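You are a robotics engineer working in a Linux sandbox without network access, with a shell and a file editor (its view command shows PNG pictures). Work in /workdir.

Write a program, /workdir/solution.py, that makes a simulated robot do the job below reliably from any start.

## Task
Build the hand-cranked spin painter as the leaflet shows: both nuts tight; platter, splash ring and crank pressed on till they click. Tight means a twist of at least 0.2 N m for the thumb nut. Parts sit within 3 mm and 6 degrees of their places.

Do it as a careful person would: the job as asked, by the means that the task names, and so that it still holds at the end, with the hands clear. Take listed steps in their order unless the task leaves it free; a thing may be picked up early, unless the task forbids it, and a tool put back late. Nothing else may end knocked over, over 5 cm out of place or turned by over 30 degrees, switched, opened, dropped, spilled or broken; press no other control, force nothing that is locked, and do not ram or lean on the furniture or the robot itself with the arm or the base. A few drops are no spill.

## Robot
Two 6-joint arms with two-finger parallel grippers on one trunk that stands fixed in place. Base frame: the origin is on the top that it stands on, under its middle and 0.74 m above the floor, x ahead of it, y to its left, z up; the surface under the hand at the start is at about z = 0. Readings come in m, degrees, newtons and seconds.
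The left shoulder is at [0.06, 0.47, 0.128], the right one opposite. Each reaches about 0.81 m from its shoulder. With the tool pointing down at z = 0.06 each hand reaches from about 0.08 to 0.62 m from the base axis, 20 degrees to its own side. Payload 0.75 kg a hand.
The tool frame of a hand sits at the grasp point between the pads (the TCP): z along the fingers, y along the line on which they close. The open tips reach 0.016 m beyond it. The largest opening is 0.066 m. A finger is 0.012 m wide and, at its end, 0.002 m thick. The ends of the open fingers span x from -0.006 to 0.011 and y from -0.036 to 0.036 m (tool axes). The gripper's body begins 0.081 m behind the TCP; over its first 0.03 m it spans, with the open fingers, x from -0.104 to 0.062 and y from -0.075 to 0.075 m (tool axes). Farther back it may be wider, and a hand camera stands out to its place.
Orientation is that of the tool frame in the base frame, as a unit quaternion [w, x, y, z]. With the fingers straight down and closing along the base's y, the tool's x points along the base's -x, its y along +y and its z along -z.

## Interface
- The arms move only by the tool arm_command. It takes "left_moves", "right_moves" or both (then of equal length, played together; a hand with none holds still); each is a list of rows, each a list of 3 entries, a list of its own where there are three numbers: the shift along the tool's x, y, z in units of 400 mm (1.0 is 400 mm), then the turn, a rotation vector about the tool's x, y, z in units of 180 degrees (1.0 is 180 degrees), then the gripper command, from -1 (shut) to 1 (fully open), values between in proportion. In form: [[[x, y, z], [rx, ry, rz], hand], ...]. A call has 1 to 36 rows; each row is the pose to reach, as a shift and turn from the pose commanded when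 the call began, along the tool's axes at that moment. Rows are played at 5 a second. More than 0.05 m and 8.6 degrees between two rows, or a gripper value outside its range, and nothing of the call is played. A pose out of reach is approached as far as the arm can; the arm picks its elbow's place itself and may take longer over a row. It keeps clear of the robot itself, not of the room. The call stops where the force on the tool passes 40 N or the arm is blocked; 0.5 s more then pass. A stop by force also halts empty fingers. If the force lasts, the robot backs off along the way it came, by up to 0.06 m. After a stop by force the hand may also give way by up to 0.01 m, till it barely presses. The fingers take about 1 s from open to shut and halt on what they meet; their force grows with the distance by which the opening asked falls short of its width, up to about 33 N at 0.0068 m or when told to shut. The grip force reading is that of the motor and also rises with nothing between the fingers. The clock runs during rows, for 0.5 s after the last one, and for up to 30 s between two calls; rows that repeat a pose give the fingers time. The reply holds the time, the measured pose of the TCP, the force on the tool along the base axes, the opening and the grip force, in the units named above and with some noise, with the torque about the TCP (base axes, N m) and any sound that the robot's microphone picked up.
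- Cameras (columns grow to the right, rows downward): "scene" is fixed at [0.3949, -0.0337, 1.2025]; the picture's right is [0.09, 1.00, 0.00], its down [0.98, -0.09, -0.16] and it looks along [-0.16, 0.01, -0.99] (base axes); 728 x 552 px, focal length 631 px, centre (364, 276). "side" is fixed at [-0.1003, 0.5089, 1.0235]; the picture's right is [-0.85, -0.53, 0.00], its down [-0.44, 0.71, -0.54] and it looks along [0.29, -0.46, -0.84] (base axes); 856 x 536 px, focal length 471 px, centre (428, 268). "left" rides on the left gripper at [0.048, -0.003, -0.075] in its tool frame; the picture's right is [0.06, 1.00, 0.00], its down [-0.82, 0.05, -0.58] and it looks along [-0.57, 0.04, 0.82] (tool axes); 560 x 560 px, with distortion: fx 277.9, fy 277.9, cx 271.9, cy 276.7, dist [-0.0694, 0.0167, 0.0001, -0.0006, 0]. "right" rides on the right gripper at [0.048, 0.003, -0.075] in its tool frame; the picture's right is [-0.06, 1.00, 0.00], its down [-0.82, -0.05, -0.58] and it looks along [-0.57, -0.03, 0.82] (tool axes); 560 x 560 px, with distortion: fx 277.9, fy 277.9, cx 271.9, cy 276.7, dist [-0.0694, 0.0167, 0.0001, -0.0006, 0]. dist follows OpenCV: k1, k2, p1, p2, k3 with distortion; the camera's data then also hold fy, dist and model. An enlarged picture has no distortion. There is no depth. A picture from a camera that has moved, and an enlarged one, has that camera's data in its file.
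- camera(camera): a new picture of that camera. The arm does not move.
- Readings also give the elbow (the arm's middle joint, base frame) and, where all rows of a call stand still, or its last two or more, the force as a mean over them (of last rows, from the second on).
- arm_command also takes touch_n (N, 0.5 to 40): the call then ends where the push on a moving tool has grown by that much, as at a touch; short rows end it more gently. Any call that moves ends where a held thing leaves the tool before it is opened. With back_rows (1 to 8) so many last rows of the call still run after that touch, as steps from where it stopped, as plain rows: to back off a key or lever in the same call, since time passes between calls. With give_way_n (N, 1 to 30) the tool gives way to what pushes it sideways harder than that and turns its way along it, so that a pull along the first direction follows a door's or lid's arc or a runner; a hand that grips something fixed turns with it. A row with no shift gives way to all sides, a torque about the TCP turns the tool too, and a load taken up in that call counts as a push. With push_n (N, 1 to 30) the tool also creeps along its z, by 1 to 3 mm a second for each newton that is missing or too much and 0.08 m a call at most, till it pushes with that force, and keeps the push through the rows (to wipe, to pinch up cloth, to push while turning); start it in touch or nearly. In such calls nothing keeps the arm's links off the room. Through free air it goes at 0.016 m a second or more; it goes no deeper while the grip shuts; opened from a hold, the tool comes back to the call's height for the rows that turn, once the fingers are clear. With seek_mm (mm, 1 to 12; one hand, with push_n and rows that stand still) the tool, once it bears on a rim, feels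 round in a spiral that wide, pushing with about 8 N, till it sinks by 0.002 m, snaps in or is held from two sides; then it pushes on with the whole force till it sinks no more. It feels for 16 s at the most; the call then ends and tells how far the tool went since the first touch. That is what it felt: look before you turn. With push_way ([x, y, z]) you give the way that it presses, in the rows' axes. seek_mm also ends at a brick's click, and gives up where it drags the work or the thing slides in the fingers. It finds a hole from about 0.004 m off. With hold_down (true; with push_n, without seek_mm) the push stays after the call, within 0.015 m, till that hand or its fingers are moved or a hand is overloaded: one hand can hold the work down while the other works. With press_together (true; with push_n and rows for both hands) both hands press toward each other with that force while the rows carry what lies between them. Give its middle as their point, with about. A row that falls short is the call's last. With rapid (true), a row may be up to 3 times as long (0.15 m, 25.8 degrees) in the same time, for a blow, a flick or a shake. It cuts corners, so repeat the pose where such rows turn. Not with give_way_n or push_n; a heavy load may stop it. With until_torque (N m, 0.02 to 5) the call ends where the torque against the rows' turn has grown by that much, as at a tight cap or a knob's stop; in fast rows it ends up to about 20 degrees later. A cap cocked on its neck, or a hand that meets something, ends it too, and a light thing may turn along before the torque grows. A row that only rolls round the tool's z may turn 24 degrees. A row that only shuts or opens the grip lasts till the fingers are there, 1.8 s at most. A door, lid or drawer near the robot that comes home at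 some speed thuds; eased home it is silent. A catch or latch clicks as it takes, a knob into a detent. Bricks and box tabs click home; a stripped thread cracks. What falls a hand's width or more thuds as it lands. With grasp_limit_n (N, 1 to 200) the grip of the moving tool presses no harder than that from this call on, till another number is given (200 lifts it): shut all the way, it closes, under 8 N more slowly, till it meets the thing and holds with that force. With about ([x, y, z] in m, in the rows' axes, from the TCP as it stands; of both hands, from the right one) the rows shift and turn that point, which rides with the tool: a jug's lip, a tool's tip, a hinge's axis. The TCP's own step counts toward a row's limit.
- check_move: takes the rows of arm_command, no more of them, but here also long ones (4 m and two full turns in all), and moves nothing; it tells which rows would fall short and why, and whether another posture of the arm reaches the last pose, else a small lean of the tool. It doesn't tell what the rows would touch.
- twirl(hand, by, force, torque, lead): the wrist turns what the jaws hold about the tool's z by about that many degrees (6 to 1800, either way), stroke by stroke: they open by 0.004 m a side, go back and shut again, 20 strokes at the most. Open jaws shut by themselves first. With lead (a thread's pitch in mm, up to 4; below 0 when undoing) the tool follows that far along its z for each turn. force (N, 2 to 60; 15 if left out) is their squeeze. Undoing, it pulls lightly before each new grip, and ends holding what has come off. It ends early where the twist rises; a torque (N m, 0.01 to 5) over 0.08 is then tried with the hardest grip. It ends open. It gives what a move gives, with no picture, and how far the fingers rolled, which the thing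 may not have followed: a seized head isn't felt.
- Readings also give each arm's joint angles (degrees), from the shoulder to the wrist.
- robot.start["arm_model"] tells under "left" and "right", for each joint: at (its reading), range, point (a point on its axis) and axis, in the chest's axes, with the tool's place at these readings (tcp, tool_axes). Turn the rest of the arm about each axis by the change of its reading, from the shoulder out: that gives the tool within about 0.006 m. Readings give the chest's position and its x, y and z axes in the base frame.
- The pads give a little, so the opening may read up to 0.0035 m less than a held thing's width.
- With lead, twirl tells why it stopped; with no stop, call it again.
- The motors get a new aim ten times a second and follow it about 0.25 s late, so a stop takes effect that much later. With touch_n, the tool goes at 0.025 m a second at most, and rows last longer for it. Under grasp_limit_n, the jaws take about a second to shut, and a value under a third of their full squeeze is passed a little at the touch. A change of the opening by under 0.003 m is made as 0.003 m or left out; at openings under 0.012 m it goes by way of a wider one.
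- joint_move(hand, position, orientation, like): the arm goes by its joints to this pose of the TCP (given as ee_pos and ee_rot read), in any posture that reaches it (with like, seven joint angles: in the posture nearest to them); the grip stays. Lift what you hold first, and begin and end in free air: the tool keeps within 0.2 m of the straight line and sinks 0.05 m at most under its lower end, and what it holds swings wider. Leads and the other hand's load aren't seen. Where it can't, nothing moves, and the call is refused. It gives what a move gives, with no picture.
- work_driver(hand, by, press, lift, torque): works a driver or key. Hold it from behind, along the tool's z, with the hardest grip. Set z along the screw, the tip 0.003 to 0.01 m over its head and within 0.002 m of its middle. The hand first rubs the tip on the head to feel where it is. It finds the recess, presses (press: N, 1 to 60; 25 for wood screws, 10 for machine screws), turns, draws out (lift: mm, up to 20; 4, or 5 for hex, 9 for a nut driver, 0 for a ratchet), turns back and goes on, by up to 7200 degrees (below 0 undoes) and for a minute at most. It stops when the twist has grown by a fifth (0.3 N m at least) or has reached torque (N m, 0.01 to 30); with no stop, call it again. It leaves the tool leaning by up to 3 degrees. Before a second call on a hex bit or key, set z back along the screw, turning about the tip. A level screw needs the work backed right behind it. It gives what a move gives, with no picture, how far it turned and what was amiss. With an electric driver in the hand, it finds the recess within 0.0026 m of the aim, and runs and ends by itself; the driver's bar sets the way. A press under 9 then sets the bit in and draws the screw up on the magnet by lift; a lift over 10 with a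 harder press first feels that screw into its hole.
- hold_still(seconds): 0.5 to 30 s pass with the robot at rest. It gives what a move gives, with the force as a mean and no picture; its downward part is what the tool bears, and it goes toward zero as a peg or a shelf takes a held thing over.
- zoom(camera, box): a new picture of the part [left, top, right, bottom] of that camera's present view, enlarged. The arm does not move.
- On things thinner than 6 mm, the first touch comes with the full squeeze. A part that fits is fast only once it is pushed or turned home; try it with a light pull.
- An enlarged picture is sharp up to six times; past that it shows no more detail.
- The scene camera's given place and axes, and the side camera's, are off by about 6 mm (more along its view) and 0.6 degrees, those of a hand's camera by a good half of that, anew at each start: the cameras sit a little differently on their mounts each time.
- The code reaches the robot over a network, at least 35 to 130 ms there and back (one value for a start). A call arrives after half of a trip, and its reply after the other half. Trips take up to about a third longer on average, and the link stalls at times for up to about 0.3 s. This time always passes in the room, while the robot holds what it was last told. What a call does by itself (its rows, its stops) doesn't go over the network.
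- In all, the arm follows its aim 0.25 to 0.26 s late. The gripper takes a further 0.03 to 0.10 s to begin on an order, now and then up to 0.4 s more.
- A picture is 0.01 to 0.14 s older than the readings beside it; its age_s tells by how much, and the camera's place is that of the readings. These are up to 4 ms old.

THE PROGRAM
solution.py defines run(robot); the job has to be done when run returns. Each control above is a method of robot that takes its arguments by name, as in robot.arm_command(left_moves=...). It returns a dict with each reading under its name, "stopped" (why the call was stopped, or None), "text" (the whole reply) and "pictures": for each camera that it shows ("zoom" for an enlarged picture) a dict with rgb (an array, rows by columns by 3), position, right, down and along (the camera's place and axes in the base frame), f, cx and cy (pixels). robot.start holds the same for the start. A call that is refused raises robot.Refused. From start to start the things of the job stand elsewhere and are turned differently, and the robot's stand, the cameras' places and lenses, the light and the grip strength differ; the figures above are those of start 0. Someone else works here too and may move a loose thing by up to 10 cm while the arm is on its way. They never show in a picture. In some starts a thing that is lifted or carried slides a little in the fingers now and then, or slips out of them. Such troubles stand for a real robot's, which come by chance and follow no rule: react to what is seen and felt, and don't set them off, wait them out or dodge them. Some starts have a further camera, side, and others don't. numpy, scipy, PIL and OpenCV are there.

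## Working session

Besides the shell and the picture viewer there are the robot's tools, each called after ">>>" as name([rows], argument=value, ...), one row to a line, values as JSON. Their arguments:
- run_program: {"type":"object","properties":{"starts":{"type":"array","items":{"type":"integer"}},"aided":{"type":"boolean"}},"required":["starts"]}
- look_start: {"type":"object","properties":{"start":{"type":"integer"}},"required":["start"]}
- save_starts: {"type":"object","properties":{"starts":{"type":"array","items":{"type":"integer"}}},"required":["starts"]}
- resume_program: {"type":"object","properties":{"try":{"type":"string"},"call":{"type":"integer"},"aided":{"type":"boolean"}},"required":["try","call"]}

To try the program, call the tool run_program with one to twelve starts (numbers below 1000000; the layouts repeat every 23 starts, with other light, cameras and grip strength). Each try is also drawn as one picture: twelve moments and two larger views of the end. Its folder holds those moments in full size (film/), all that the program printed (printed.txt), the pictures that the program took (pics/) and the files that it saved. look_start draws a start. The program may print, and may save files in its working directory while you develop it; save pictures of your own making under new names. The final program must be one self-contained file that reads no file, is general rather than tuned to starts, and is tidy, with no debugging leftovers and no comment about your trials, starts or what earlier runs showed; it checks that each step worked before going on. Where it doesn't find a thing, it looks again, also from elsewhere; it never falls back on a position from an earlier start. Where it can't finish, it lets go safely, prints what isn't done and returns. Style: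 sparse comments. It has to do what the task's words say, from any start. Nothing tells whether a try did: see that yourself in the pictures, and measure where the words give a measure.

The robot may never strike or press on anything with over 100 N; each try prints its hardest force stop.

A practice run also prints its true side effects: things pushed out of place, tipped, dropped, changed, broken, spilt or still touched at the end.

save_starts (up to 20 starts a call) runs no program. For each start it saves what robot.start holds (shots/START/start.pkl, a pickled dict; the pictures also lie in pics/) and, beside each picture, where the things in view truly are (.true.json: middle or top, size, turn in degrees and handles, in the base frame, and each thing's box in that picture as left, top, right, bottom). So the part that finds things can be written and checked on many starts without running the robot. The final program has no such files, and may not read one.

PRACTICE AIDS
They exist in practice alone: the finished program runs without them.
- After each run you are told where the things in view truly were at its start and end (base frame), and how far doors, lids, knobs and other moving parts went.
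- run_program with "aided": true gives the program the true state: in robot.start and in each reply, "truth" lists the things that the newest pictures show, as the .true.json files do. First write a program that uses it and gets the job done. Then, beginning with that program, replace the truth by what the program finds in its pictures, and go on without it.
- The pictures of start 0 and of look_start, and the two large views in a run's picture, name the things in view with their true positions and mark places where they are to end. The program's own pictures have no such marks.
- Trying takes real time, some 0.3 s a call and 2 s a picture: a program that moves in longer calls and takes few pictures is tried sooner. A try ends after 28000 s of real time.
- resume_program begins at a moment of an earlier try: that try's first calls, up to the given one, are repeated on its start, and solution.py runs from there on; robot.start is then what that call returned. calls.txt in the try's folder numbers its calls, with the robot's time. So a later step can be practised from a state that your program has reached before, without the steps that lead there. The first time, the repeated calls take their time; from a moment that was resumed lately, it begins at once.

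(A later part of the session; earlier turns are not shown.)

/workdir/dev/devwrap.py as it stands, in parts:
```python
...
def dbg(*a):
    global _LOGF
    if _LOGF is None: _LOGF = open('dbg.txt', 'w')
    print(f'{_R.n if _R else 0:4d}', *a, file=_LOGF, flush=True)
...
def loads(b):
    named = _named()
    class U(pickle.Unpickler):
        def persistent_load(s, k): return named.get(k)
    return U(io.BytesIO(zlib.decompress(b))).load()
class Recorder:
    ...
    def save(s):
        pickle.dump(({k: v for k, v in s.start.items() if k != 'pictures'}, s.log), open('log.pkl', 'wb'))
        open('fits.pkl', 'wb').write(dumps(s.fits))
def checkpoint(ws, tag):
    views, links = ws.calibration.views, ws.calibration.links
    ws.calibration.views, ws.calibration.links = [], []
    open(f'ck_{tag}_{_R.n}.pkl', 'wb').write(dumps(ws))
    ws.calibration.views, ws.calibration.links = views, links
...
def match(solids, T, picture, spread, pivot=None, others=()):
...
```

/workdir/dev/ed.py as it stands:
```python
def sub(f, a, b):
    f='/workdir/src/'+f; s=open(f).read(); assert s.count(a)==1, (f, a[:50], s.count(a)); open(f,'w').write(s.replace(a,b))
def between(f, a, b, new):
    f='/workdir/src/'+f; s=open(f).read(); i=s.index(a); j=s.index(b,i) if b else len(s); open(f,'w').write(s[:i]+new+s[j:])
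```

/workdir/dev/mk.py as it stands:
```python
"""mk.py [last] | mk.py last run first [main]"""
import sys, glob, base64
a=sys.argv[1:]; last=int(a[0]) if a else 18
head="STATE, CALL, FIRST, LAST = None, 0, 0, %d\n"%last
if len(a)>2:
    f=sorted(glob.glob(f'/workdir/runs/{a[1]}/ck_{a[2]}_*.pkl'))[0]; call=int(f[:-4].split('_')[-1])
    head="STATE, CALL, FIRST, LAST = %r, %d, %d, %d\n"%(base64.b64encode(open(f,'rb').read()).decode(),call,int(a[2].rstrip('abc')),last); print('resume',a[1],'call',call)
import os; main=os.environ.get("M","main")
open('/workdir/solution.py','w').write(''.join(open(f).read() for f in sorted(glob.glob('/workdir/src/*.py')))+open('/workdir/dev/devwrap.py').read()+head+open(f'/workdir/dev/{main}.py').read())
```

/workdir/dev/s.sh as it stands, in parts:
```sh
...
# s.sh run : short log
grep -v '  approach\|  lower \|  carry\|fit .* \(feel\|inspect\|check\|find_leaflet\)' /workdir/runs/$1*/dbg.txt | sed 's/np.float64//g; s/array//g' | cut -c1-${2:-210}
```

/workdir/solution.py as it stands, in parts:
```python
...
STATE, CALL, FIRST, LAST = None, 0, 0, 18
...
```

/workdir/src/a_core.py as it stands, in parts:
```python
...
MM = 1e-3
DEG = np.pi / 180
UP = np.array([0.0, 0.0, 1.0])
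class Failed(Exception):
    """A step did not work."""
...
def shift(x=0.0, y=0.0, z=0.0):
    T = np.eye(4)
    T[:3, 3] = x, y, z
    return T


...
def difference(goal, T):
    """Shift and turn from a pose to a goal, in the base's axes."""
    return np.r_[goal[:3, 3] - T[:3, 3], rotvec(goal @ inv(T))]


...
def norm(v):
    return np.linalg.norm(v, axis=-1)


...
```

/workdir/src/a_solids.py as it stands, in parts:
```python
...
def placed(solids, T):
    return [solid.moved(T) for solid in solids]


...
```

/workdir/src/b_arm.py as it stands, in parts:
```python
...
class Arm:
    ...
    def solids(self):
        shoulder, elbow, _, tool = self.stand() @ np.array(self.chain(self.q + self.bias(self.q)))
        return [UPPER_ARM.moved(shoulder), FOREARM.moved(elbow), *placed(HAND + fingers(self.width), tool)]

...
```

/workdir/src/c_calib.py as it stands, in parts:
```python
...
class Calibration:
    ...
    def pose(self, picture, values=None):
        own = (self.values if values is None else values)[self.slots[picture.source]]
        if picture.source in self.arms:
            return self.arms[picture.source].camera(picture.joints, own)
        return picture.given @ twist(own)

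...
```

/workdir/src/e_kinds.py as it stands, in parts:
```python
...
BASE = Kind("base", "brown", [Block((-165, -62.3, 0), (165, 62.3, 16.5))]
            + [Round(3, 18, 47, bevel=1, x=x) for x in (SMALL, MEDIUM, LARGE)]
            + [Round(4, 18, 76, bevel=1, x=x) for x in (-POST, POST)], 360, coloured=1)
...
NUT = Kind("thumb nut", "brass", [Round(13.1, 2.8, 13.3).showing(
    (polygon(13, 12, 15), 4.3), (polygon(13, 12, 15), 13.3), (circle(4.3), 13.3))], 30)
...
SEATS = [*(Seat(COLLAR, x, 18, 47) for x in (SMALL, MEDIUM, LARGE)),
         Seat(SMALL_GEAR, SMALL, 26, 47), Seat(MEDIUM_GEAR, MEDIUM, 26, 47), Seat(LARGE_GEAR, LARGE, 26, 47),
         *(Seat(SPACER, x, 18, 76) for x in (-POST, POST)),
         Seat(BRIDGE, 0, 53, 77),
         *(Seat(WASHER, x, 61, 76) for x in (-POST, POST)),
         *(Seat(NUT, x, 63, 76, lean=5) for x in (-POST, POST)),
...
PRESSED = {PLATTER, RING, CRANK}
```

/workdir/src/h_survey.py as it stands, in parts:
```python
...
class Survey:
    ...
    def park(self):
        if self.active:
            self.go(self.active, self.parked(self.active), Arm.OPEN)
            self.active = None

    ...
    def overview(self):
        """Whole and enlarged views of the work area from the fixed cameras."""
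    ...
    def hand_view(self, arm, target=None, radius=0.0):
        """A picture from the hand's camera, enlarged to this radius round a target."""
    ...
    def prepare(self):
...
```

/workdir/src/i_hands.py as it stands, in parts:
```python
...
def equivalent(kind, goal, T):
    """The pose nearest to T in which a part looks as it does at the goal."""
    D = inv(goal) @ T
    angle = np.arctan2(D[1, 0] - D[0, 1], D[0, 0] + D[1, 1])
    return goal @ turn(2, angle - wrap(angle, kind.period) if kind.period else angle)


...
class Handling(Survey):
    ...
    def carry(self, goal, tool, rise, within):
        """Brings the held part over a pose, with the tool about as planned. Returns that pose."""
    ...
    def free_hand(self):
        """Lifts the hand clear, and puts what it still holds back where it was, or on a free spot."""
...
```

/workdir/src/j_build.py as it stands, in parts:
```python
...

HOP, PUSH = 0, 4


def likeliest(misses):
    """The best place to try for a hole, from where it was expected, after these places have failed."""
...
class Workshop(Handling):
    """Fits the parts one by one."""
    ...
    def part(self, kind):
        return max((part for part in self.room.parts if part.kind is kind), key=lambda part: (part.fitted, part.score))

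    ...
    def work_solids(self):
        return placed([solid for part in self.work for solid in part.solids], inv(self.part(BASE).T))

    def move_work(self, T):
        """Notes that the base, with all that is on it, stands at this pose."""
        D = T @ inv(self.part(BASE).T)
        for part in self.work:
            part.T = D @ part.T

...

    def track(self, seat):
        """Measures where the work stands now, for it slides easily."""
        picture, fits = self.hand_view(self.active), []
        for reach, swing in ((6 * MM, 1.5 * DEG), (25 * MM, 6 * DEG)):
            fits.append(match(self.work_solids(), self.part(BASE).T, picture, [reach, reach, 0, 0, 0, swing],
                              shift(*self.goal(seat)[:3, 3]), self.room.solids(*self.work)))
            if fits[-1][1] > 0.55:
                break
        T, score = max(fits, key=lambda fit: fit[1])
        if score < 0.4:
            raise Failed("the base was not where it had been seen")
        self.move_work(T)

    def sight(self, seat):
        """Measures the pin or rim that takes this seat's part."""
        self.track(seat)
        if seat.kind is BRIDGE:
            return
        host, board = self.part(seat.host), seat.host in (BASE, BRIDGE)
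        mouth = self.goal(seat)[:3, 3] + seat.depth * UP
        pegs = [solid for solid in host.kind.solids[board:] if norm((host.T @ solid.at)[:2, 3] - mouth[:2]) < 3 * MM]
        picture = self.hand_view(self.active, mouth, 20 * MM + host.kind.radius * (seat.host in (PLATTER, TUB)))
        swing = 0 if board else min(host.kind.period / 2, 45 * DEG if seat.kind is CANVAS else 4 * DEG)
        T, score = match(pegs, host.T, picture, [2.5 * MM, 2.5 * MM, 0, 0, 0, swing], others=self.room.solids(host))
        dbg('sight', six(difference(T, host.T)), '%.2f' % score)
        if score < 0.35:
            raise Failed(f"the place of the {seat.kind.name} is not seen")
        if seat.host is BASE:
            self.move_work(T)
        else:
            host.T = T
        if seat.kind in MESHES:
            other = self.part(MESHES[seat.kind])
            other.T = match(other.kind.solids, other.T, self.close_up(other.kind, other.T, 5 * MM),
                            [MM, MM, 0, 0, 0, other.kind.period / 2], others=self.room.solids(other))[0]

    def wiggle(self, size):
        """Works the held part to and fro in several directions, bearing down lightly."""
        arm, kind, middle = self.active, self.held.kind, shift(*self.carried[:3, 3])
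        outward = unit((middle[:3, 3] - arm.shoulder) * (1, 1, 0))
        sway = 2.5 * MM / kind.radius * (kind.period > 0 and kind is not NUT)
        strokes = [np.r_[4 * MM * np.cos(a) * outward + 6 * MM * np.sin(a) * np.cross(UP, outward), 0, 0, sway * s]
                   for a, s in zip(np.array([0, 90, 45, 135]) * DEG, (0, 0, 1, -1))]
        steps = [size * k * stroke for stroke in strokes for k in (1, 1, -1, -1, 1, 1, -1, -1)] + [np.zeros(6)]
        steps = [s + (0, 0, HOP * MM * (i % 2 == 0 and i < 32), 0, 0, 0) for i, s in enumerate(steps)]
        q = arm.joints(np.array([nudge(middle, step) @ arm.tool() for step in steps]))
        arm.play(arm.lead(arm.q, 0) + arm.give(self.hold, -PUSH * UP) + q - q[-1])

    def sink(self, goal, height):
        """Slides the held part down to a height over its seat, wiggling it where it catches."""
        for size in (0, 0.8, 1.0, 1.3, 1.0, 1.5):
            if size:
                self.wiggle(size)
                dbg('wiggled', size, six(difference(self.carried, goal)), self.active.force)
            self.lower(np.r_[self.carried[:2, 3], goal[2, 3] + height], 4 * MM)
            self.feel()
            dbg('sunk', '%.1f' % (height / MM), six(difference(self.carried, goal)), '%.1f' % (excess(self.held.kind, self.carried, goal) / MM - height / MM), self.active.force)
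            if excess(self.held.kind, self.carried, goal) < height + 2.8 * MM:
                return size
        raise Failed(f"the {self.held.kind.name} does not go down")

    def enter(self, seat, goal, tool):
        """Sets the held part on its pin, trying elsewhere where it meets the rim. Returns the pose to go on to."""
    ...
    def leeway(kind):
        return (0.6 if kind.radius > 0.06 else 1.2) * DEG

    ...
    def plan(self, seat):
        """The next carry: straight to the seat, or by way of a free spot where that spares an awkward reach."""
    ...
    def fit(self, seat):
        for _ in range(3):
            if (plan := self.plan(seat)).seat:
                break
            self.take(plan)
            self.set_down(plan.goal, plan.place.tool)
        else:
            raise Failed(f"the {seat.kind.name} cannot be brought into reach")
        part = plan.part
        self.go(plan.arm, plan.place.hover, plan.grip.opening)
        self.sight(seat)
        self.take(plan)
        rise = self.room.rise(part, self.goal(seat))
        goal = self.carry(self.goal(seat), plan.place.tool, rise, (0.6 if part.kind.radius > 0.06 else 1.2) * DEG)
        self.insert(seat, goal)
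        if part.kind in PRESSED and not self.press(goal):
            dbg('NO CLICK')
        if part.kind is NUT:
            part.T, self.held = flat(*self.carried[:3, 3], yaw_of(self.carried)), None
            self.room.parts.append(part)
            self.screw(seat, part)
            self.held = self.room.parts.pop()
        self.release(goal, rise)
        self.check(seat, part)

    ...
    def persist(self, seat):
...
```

```bash
cd /workdir; awk '/==== seat 11/,/==== seat 13/' runs/025_start1/dbg.txt | grep -v '  approach\|  carry\|fit .* \(feel\|inspect\|check\|find_leaflet\|regrip\)' | sed 's/np.float64//g; s/array//g' | cut -c1-170 | head -90; ls runs | tail -30
```

```text
 493 ==== seat 11 thumb nut real 893 clock 582.4
 493 plan thumb nut [163.3 35.2 0.0 | -5.4 tilt 0.0] direct left 1.7 0.0 1.7 [-76.  26.  95.  -3.  58. -14.] [ -48.    9.  108.   -3.   62. -111.] 0.1
 496       fit 82 track pic 110 (-0.37 0.27 0.00 | 0.00 0.00 -0.02) 0.52
 496       fit 83 track pic 110 (0.02 0.38 0.00 | 0.00 0.00 0.13) 0.51
 497       fit 84 sight pic 111 (0.98 0.11 0.00 | 0.00 0.00 0.00) 0.62
 499 inspect thumb nut [163.5 35.1 0.0 | -7.2 tilt 0.0] 0.65
 506 grasp width 0.0245 0.026000000000000002 18.6
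 508 feel thumb nut (-0.93 -0.85 -0.41 | -0.18 -0.55 -3.74) 0.67 width 0.0245
 510 feel thumb nut (0.39 0.03 -0.42 | -0.05 0.58 -0.25) 0.71 width 0.0245
 517    lower [-0.06  0.03  4.32] [0.3 0.  1.7]
 518    lower [-0.09 -0.08  1.83] [1.8 0.7 1.3]
 519    lower [-0.42  0.15  0.15] [ 1.3 -0.9  6.4]
 519 entered 0.14815353191381664 (-0.42 0.15 8.15 | -1.16 0.02 0.34)
 519 lowered 6.148153531913808 (-0.42 0.15 8.15 | -1.16 0.02 0.34)
 521 stroke 0 262.5 0.0341549930613711 [ 2.8 -1.1  0.7] 0.0245
 524 nut [305.3 184.0 70.1 | 120.1 tilt 0.0] 0.49 hub [303.88 183.48  68.69] -0.021060612424076978 J6 -139.1
 528   gripped [304.9  183.27  75.12] 0.0263 0.0909312394694345 [-4.16  3.33 -0.2 ]
 529 stroke 1 296.2 0.06660749566126 [-1.9  1.  -0.2] 0.0259
 532 nut [308.2 183.8 69.1 | 132.7 tilt 0.0] 0.61 hub [308.86 184.02  74.73] -0.0403241683587927 J6 -139.5
 536   gripped [307.65 184.64  70.55] 0.0263 -0.0339889782195293 [ 2.41 -2.11  0.73]
 537 stroke 2 307.8 0.10347517978530682 [ 1.3 -1.4 -0.6] 0.0263
 540 nut [306.6 184.5 67.3 | 126.8 tilt 0.0] 0.55 hub [306.32 185.64  70.18] -0.07072050273213117 J6 -139.5
 544   gripped [305.86 182.63  69.98] 0.0248 -0.007066114462351069 [-0.62 -0.61  0.67]
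 545 stroke 3 301.90000000000003 0.11083800554759753 [ 0.2 -0.7 -0.6] 0.0245
 548 nut [306.5 184.3 66.8 | 131.9 tilt 0.0] 0.76 hub [306.97 185.48  68.85] -0.065969585170521 J6 -139.2
 552   gripped [306.6  181.61  70.33] 0.0248 -0.0035674593776823813 [ 2.13 -1.86  1.86]
 553 stroke 4 308.2 0.06507659129237926 [ 1.2 -0.2  0.1] 0.0248
 556 nut [305.2 184.5 65.4 | 126.8 tilt 0.0] 0.50 hub [305.16 183.67  69.22] -0.054578682193024745 J6 -139.5
 560   gripped [304.23 184.99  69.47] 0.0263 -0.06385351021725467 [-0.15 -0.05 -0.71]
 561 stroke 5 302.40000000000003 0.0730719128140397 [ 0.6 -1.2  0.4] 0.0263
 564 nut [304.5 184.8 64.5 | 118.9 tilt 0.0] 0.56 hub [304.29 186.18  69.9 ] -0.007266705273654533 J6 -139.3
 568   gripped [303.42 184.43  65.83] 0.0256 -0.024974816036475465 [ 2.79 -2.82  0.1 ]
 569 stroke 6 294.90000000000003 0.11429082629147401 [ 2.  -1.2  0.8] 0.0248
 572 nut [303.3 184.6 64.0 | 124.2 tilt 0.0] 0.53 hub [302.06 184.92  65.92] -0.07611542392850212 J6 -138.9
 576   gripped [302.87 184.3   68.05] 0.0259 0.007486104754462369 [-2.79  4.01 -0.53]
 577    [arm_command] stopped in row 14 (left hand): the torque grew by the amount asked; the commanded pose is now the measured one
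 577 stroke 7 146.4 -0.09086023848532132 [-1.1  0.7  1. ] 0.0259
 581 nut [304.4 184.5 63.4 | 131.2 tilt 0.0] 0.60 hub [301.82 185.5   67.67] -0.07333663030661852 J6 -139.4
 585   gripped [303.85 182.98  66.92] 0.0241 0.04431114184690307 [ 0.13 -1.58  2.81]
 586    tighten 1.1000000000000079 0.45098074946334005 0.11776290588882773
 587    tighten 2.800000000000004 0.2509807494633525 0.14417964641758874
 588    tighten 3.800000000000018 0.7509807494633468 0.21078085269410282
 589    tighten 5.40000000000002 0.650980749463353 0.1786416874476724
 590    tighten 6.700000000000015 0.8509807494633661 0.2647922118162101
 591    tighten 8.200000000000024 0.8509807494633661 0.23875333463985893
 592    tighten 9.90000000000002 0.6509807494633785 0.21860192677149387
 593    tighten 11.000000000000002 1.0509807494634045 0.1747068258153671
 594    tighten 12.600000000000005 0.9509807494634107 0.21733053850436673
 595    tighten 14.099999999999987 0.9509807494634361 0.2344852777905583
 596    tighten 15.700000000000015 0.850980749463417 0.23143661102225008
 597    tighten 17.200000000000024 0.850980749463417 0.2473501273053778
 598    tighten 18.4 1.1509807494634492 0.23001606067454833
 599    tighten 20.000000000000004 1.0509807494634553 0.25658527518342567
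 600    tighten 21.900000000000013 0.6509807494634549 0.21594604695409922
 601    tighten 23.099999999999987 0.9509807494634871 0.2218256324148202
 602    tighten 24.700000000000017 0.8509807494634678 0.2482496836187018
 603    tighten 26.2 0.8509807494634933 0.27328333511636527
 604    tighten 27.800000000000026 0.750980749463474 0.3000793272235472
 605    tighten 28.90000000000001 1.1509807494635 0.25020349926411745
 608 nut [304.4 185.3 62.8 | 141.5 tilt 0.0] 0.35 hub [303.7  183.45  66.41] -0.07815169550089957 J6 -139.2
 612   gripped [303.55 185.68  64.44] 0.0256 -0.0809862698626986 [ 2.3  -1.98  0.9 ]
 613    [arm_command] stopped in row 12 (left hand): the torque grew by the amount asked; the commanded pose is now the measured one
 613 stroke 8 113.5 -0.141045403444606 [-0.2  0.4  0.5] 0.0259
 617 nut [304.4 185.1 62.6 | 141.6 tilt 0.0] 0.64 hub [301.16 184.94  64.48] -0.0678557694326707 J6 -139.2
 621   gripped [304.3  183.75  66.52] 0.0245 -0.0029215357093160268 [-5.28  3.93  0.32]
 622    tighten 1.29999999999997 0.34453333190341456 0.1294041232081488
 623    tighten 2.3999999999999777 0.7445333319034151 0.1118585551467612
 624    tighten 3.899999999999986 0.7445333319034151 0.15899390566878732
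 625    tighten 5.79999999999997 0.34453333190344004 0.19658277186814416
 626    tighten 7.099999999999991 0.5445333319034276 0.2386673674701924
 627    tighten 8.399999999999986 0.7445333319034406 0.20575604946567513
 628    tighten 9.799999999999976 0.8445333319034598 0.25644677007288313
 629    tighten 11.299999999999985 0.8445333319034598 0.37195251803603696
 630    tighten 12.799999999999992 0.8445333319034598 0.2239498285789768
 631    tighten 14.099999999999987 1.0445333319034729 0.3152280413600358
 632    tighten 15.799999999999983 0.8445333319034852 0.2908755594305146
 633    tighten 17.100000000000005 1.04453333190346 0.37859119076804343
 634    tighten 18.99999999999999 0.6445333319034723 0.28797153060499964
 635    tighten 20.299999999999983 0.8445333319034726 0.32976428713585226
 636    tighten 21.99999999999998 0.6445333319034723 0.3121607225868369
 637    tighten 23.19999999999998 0.9445333319034663 0.3632630122341727
 638    tighten 24.89999999999999 0.7445333319034533 0.3209600092715907
 639    tighten 26.49999999999998 0.6445333319034595 0.35129066460745023
 640    tighten 27.69999999999998 0.9445333319034536 0.3934553982718807
 641    tighten 29.39999999999999 0.7445333319034406 0.3525422979608573
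 644 nut [307.8 185.5 62.5 | 150.4 tilt 0.0] 0.39 hub [307.41 182.34  66.68] -0.06696729611425818 J6 -139.3
 648   gripped [307.19 186.86  65.28] 0.0259 0.02705007900680589 [-1.23  1.88 -0.98]
 649    [arm_command] stopped in row 12 (left hand): the held thing left the tool; the commanded pose is now the measured one
 649 stroke 9 140.70000000000002 0.005801355755963927 [-1.   0.1 -0.8] 0.014
 653 nut [306.8 181.6 63.1 | 155.3 tilt 0.0] 0.12 hub [299.68 181.39  67.72] -0.3007230166397638 J6 -138.6
026_start0
026_start1
026_start10
026_start11
026_start2
026_start3
026_start4
026_start5
026_start6
026_start7
026_start8
026_start9
027_start0
027_start5
027_start6
028_start0
028_start5
028_start6
029_start0
029_start6
030_start0
030_start6
031_start0
031_start6
032_start0
032_start6
033_start0
033_start6
034_start0
034_start6
```

```bash
cd /workdir/dev; cat > /tmp/e.py <<'EOF'
import sys; sys.path.insert(0,'/workdir/dev')
from ed import *
sub('j_build.py','HOP, PUSH = 0, 4\n\n\n','')
sub('j_build.py','''        steps = [s + (0, 0, HOP * MM * (i % 2 == 0 and i < 32), 0, 0, 0) for i, s in enumerate(steps)]\n''','')
sub('j_build.py','-PUSH * UP','-4.5 * UP')
sub('j_build.py','''height + 2.8 * MM:
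                return size''','''height + 2.8 * MM:
                return''')
between('j_build.py','    def track(self, seat):','    def sight(self','''    def track(self, seat, least=0.0):
        """Measures where the work stands now, for it slides easily. A smaller move than `least` is ignored."""
        picture, fits, base = self.hand_view(self.active), [], self.part(BASE)
        pivot = shift(*self.goal(seat)[:3, 3])
        others = self.room.solids(*self.work) + (placed(self.held.kind.solids, self.carried) if self.held else [])
        for reach, swing in ((6 * MM, 1.5 * DEG), (25 * MM, 6 * DEG)):
            fits.append(match(self.work_solids(), base.T, picture, [reach, reach, 0, 0, 0, swing], pivot, others))
            if fits[-1][1] > 0.55:
                break
        T, score = max(fits, key=lambda fit: fit[1])
        if score < 0.4:
            raise Failed("the base was not where it had been seen")
        if norm(difference(T @ inv(base.T) @ pivot, pivot)[:3]) >= least:
            self.move_work(T)

''')
between('j_build.py','        goal = self.carry(self.goal(seat), plan.place.tool, rise, (0.6','        if part.kind in PRESSED','''        goal = self.carry(self.goal(seat), plan.place.tool, rise, self.leeway(part.kind))
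        self.track(seat, 1.2 * MM)
        goal = self.enter(seat, equivalent(part.kind, self.goal(seat), goal), plan.place.tool)
        if part.kind is not NUT and seat.depth > 6.5 * MM:
            self.sink(goal, MM + max(0.0, 2 * MM - plan.grip.place[2]))
''')
EOF
python /tmp/e.py; cat > main.py <<'EOF'

def run(robot):
    robot = Recorder(robot); t = time.time(); k = -1
    try:
        if STATE:
            ws = loads(base64.b64decode(STATE)); robot.n = CALL
        else:
            ws = Workshop(robot); ws.prepare(); ws.part(BASE).fitted = True
            for p in ws.room.parts: dbg(p.kind.name, pose(p.T), round(p.score, 2))
        ws.ATTEMPTS = 4
        for k in range(FIRST, LAST):
            checkpoint(ws, k); dbg('==== seat', k, SEATS[k].kind.name, 'real', round(time.time() - t), 'clock', robot.t)
            try: ws.persist(SEATS[k])
            except Failed:
                print('GAVE UP', k); dbg('GAVE UP'); ws.free_hand()
                if k < 9: raise
        checkpoint(ws, LAST); ws.park(); ws.overview(); print('done', robot.t, round(time.time() - t))
    except Exception:
        dbg(traceback.format_exc()); print(k, traceback.format_exc()[-80:]); checkpoint(ws, 'x')
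    finally:
        robot.save()
EOF
python mk.py; python names.py
```

```text
undefined set()
attrs set()
unused {'persistent_load', 'run', 'inverted', 'persistent_id'}
```

>>> run_program(starts=[0,1])

```text
start 0: the program ran to its end; ended at 1885 s after 1974 calls; force stops 0; side effects: none; picture: runs/035_start0/film.png
truly, at the start (base frame, m): spinner base middle [0.251, 0.03, 0.038], turned -91.0 degrees; axle collar middle [0.311, -0.302, 0.004], turned -151.0 degrees; axle collar middle [0.07, -0.038, 0.004], turned 64.0 degrees; axle collar middle [0.166, -0.306, 0.004], turned 166.0 degrees; large gear middle [0.402, -0.424, 0.026], turned -46.0 degrees; medium gear middle [0.0, -0.155, 0.013], turned 2.0 degrees; small gear middle [0.18, -0.247, 0.03], turned 178.0 degrees; bridge plate middle [0.36, 0.02, 0.02], turned -90.0 degrees; long spacer middle [0.109, -0.153, 0.018], turned 59.0 degrees; washer middle [0.425, -0.066, 0.014], turned -85.0 degrees; long spacer middle [0.285, -0.439, 0.018], turned 59.0 degrees; washer middle [0.43, -0.118, 0.014], turned -85.0 degrees; splash tub middle [0.283, 0.274, 0.028], turned -90.0 degrees; small blank canvas middle [0.057, 0.279, 0.009], turned -160.0 degrees; thumb nut middle [0.426, -0.181, 0.007], turned 162.0 degrees; thumb nut middle [0.438, 0.118, 0.007], turned 62.0 degrees
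truly, at the end (base frame, m): spinner base middle [0.242, 0.044, 0.038], turned -89.0 degrees; large gear middle [0.243, -0.023, 0.052], turned -7.0 degrees; bridge plate middle [0.242, 0.044, 0.062], turned -89.0 degrees; long spacer middle [0.24, 0.189, 0.036], turned 38.0 degrees; washer middle [0.24, 0.189, 0.062], turned -141.0 degrees; splash tub middle [0.241, 0.104, 0.089], turned -58.0 degrees; small blank canvas middle [0.24, 0.102, 0.1], turned -179.0 degrees; thumb nut middle [0.244, -0.101, 0.073], turned 69.0 degrees; thumb nut middle [0.24, 0.189, 0.077], turned 165.0 degrees; platter middle [0.241, 0.103, 0.089], turned -89.0 degrees; splash ring middle [0.241, 0.104, 0.123], turned 177.0 degrees; crank middle [0.243, -0.04, 0.083], turned -89.0 degrees; measuring cup middle [0.305, 0.608, 0.024], turned -90.0 degrees; flower strainer middle [0.39, 0.64, 0.027], turned -90.0 degrees; yellow spout cap middle [0.237, 0.638, 0.012], turned 90.0 degrees; split cup middle [0.31, 0.72, 0.025], turned -84.0 degrees
axle collar: the axle collar does not go on
axle collar: the axle collar does not go on
long spacer: the long spacer does not go down
thumb nut: the thumb nut is not seen on its post
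thumb nut: the place of the thumb nut is not seen
thumb nut: the place of the thumb nut is not seen
thumb nut: the place of the thumb nut is not seen
GAVE UP 11
thumb nut: the thumb nut is not seen on its post
thumb nut: the thumb nut was not where it had been seen
thumb nut: the thumb nut was not where it had been seen
thumb nut: the thumb nut was not where it had been seen
GAVE UP 12
done 1883.8 2726

start 1: the program ran to its end; ended at 1333 s after 1186 calls; force stops 0; side effects: spin platter is still touched; picture: runs/035_start1/film.png
truly, at the start (base frame, m): spinner base middle [0.304, 0.041, 0.038], turned -91.0 degrees; axle collar middle [0.163, -0.239, 0.004], turned 23.0 degrees; axle collar middle [0.256, -0.245, 0.004], turned -104.0 degrees; axle collar middle [0.105, -0.321, 0.004], turned 96.0 degrees; large gear middle [0.373, -0.226, 0.026], turned -90.0 degrees; medium gear middle [0.446, -0.415, 0.013], turned 97.0 degrees; small gear middle [0.221, -0.163, 0.03], turned 21.0 degrees; bridge plate middle [0.411, 0.012, 0.02], turned -89.0 degrees; long spacer middle [0.126, -0.062, 0.018], turned 134.0 degrees; washer middle [0.492, 0.01, 0.014], turned -86.0 degrees; long spacer middle [0.28, -0.475, 0.018], turned 134.0 degrees; washer middle [0.496, -0.041, 0.014], turned -86.0 degrees; splash tub middle [0.272, 0.311, 0.028], turned -90.0 degrees; small blank canvas middle [0.142, 0.104, 0.009], turned 60.0 degrees; thumb nut middle [0.48, 0.084, 0.007], turned -100.0 degrees; thumb nut middle [0.162, 0.036, 0.007], turned -52.0 degrees
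truly, at the end (base frame, m): spinner base middle [0.29, 0.034, 0.038], turned -94.0 degrees; large gear middle [0.285, -0.033, 0.052], turned -49.0 degrees; small gear middle [0.294, 0.093, 0.056], turned 26.0 degrees; bridge plate middle [0.289, 0.034, 0.061], turned -94.0 degrees; long spacer middle [0.279, -0.111, 0.035], turned -170.0 degrees; washer middle [0.279, -0.111, 0.062], turned 165.0 degrees; splash tub middle [0.294, 0.094, 0.089], turned -63.0 degrees; small blank canvas middle [0.142, 0.104, 0.009], turned 60.0 degrees; thumb nut middle [0.279, -0.111, 0.069], turned -117.0 degrees; thumb nut middle [0.301, 0.178, 0.069], turned 64.0 degrees; platter middle [0.405, 0.441, 0.035], turned -135.0 degrees; splash ring middle [0.446, 0.295, 0.012], turned 174.0 degrees; crank middle [0.476, -0.301, 0.01], turned 166.0 degrees; measuring cup middle [0.355, 0.608, 0.024], turned -90.0 degrees; flower strainer middle [0.44, 0.64, 0.027], turned -90.0 degrees; yellow spout cap middle [0.287, 0.638, 0.012], turned 90.0 degrees
axle collar: the axle collar was not where it had been seen
long spacer: the long spacer is not seen in the fingers
platter: the platter has left the fingers
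platter: the platter was not where it had been seen
platter: the platter is not seen in the fingers
platter: the platter is not seen in the fingers
GAVE UP 14
14 seen in the fingers")
<run_path>.Failed: the platter is not seen in the fingers
```

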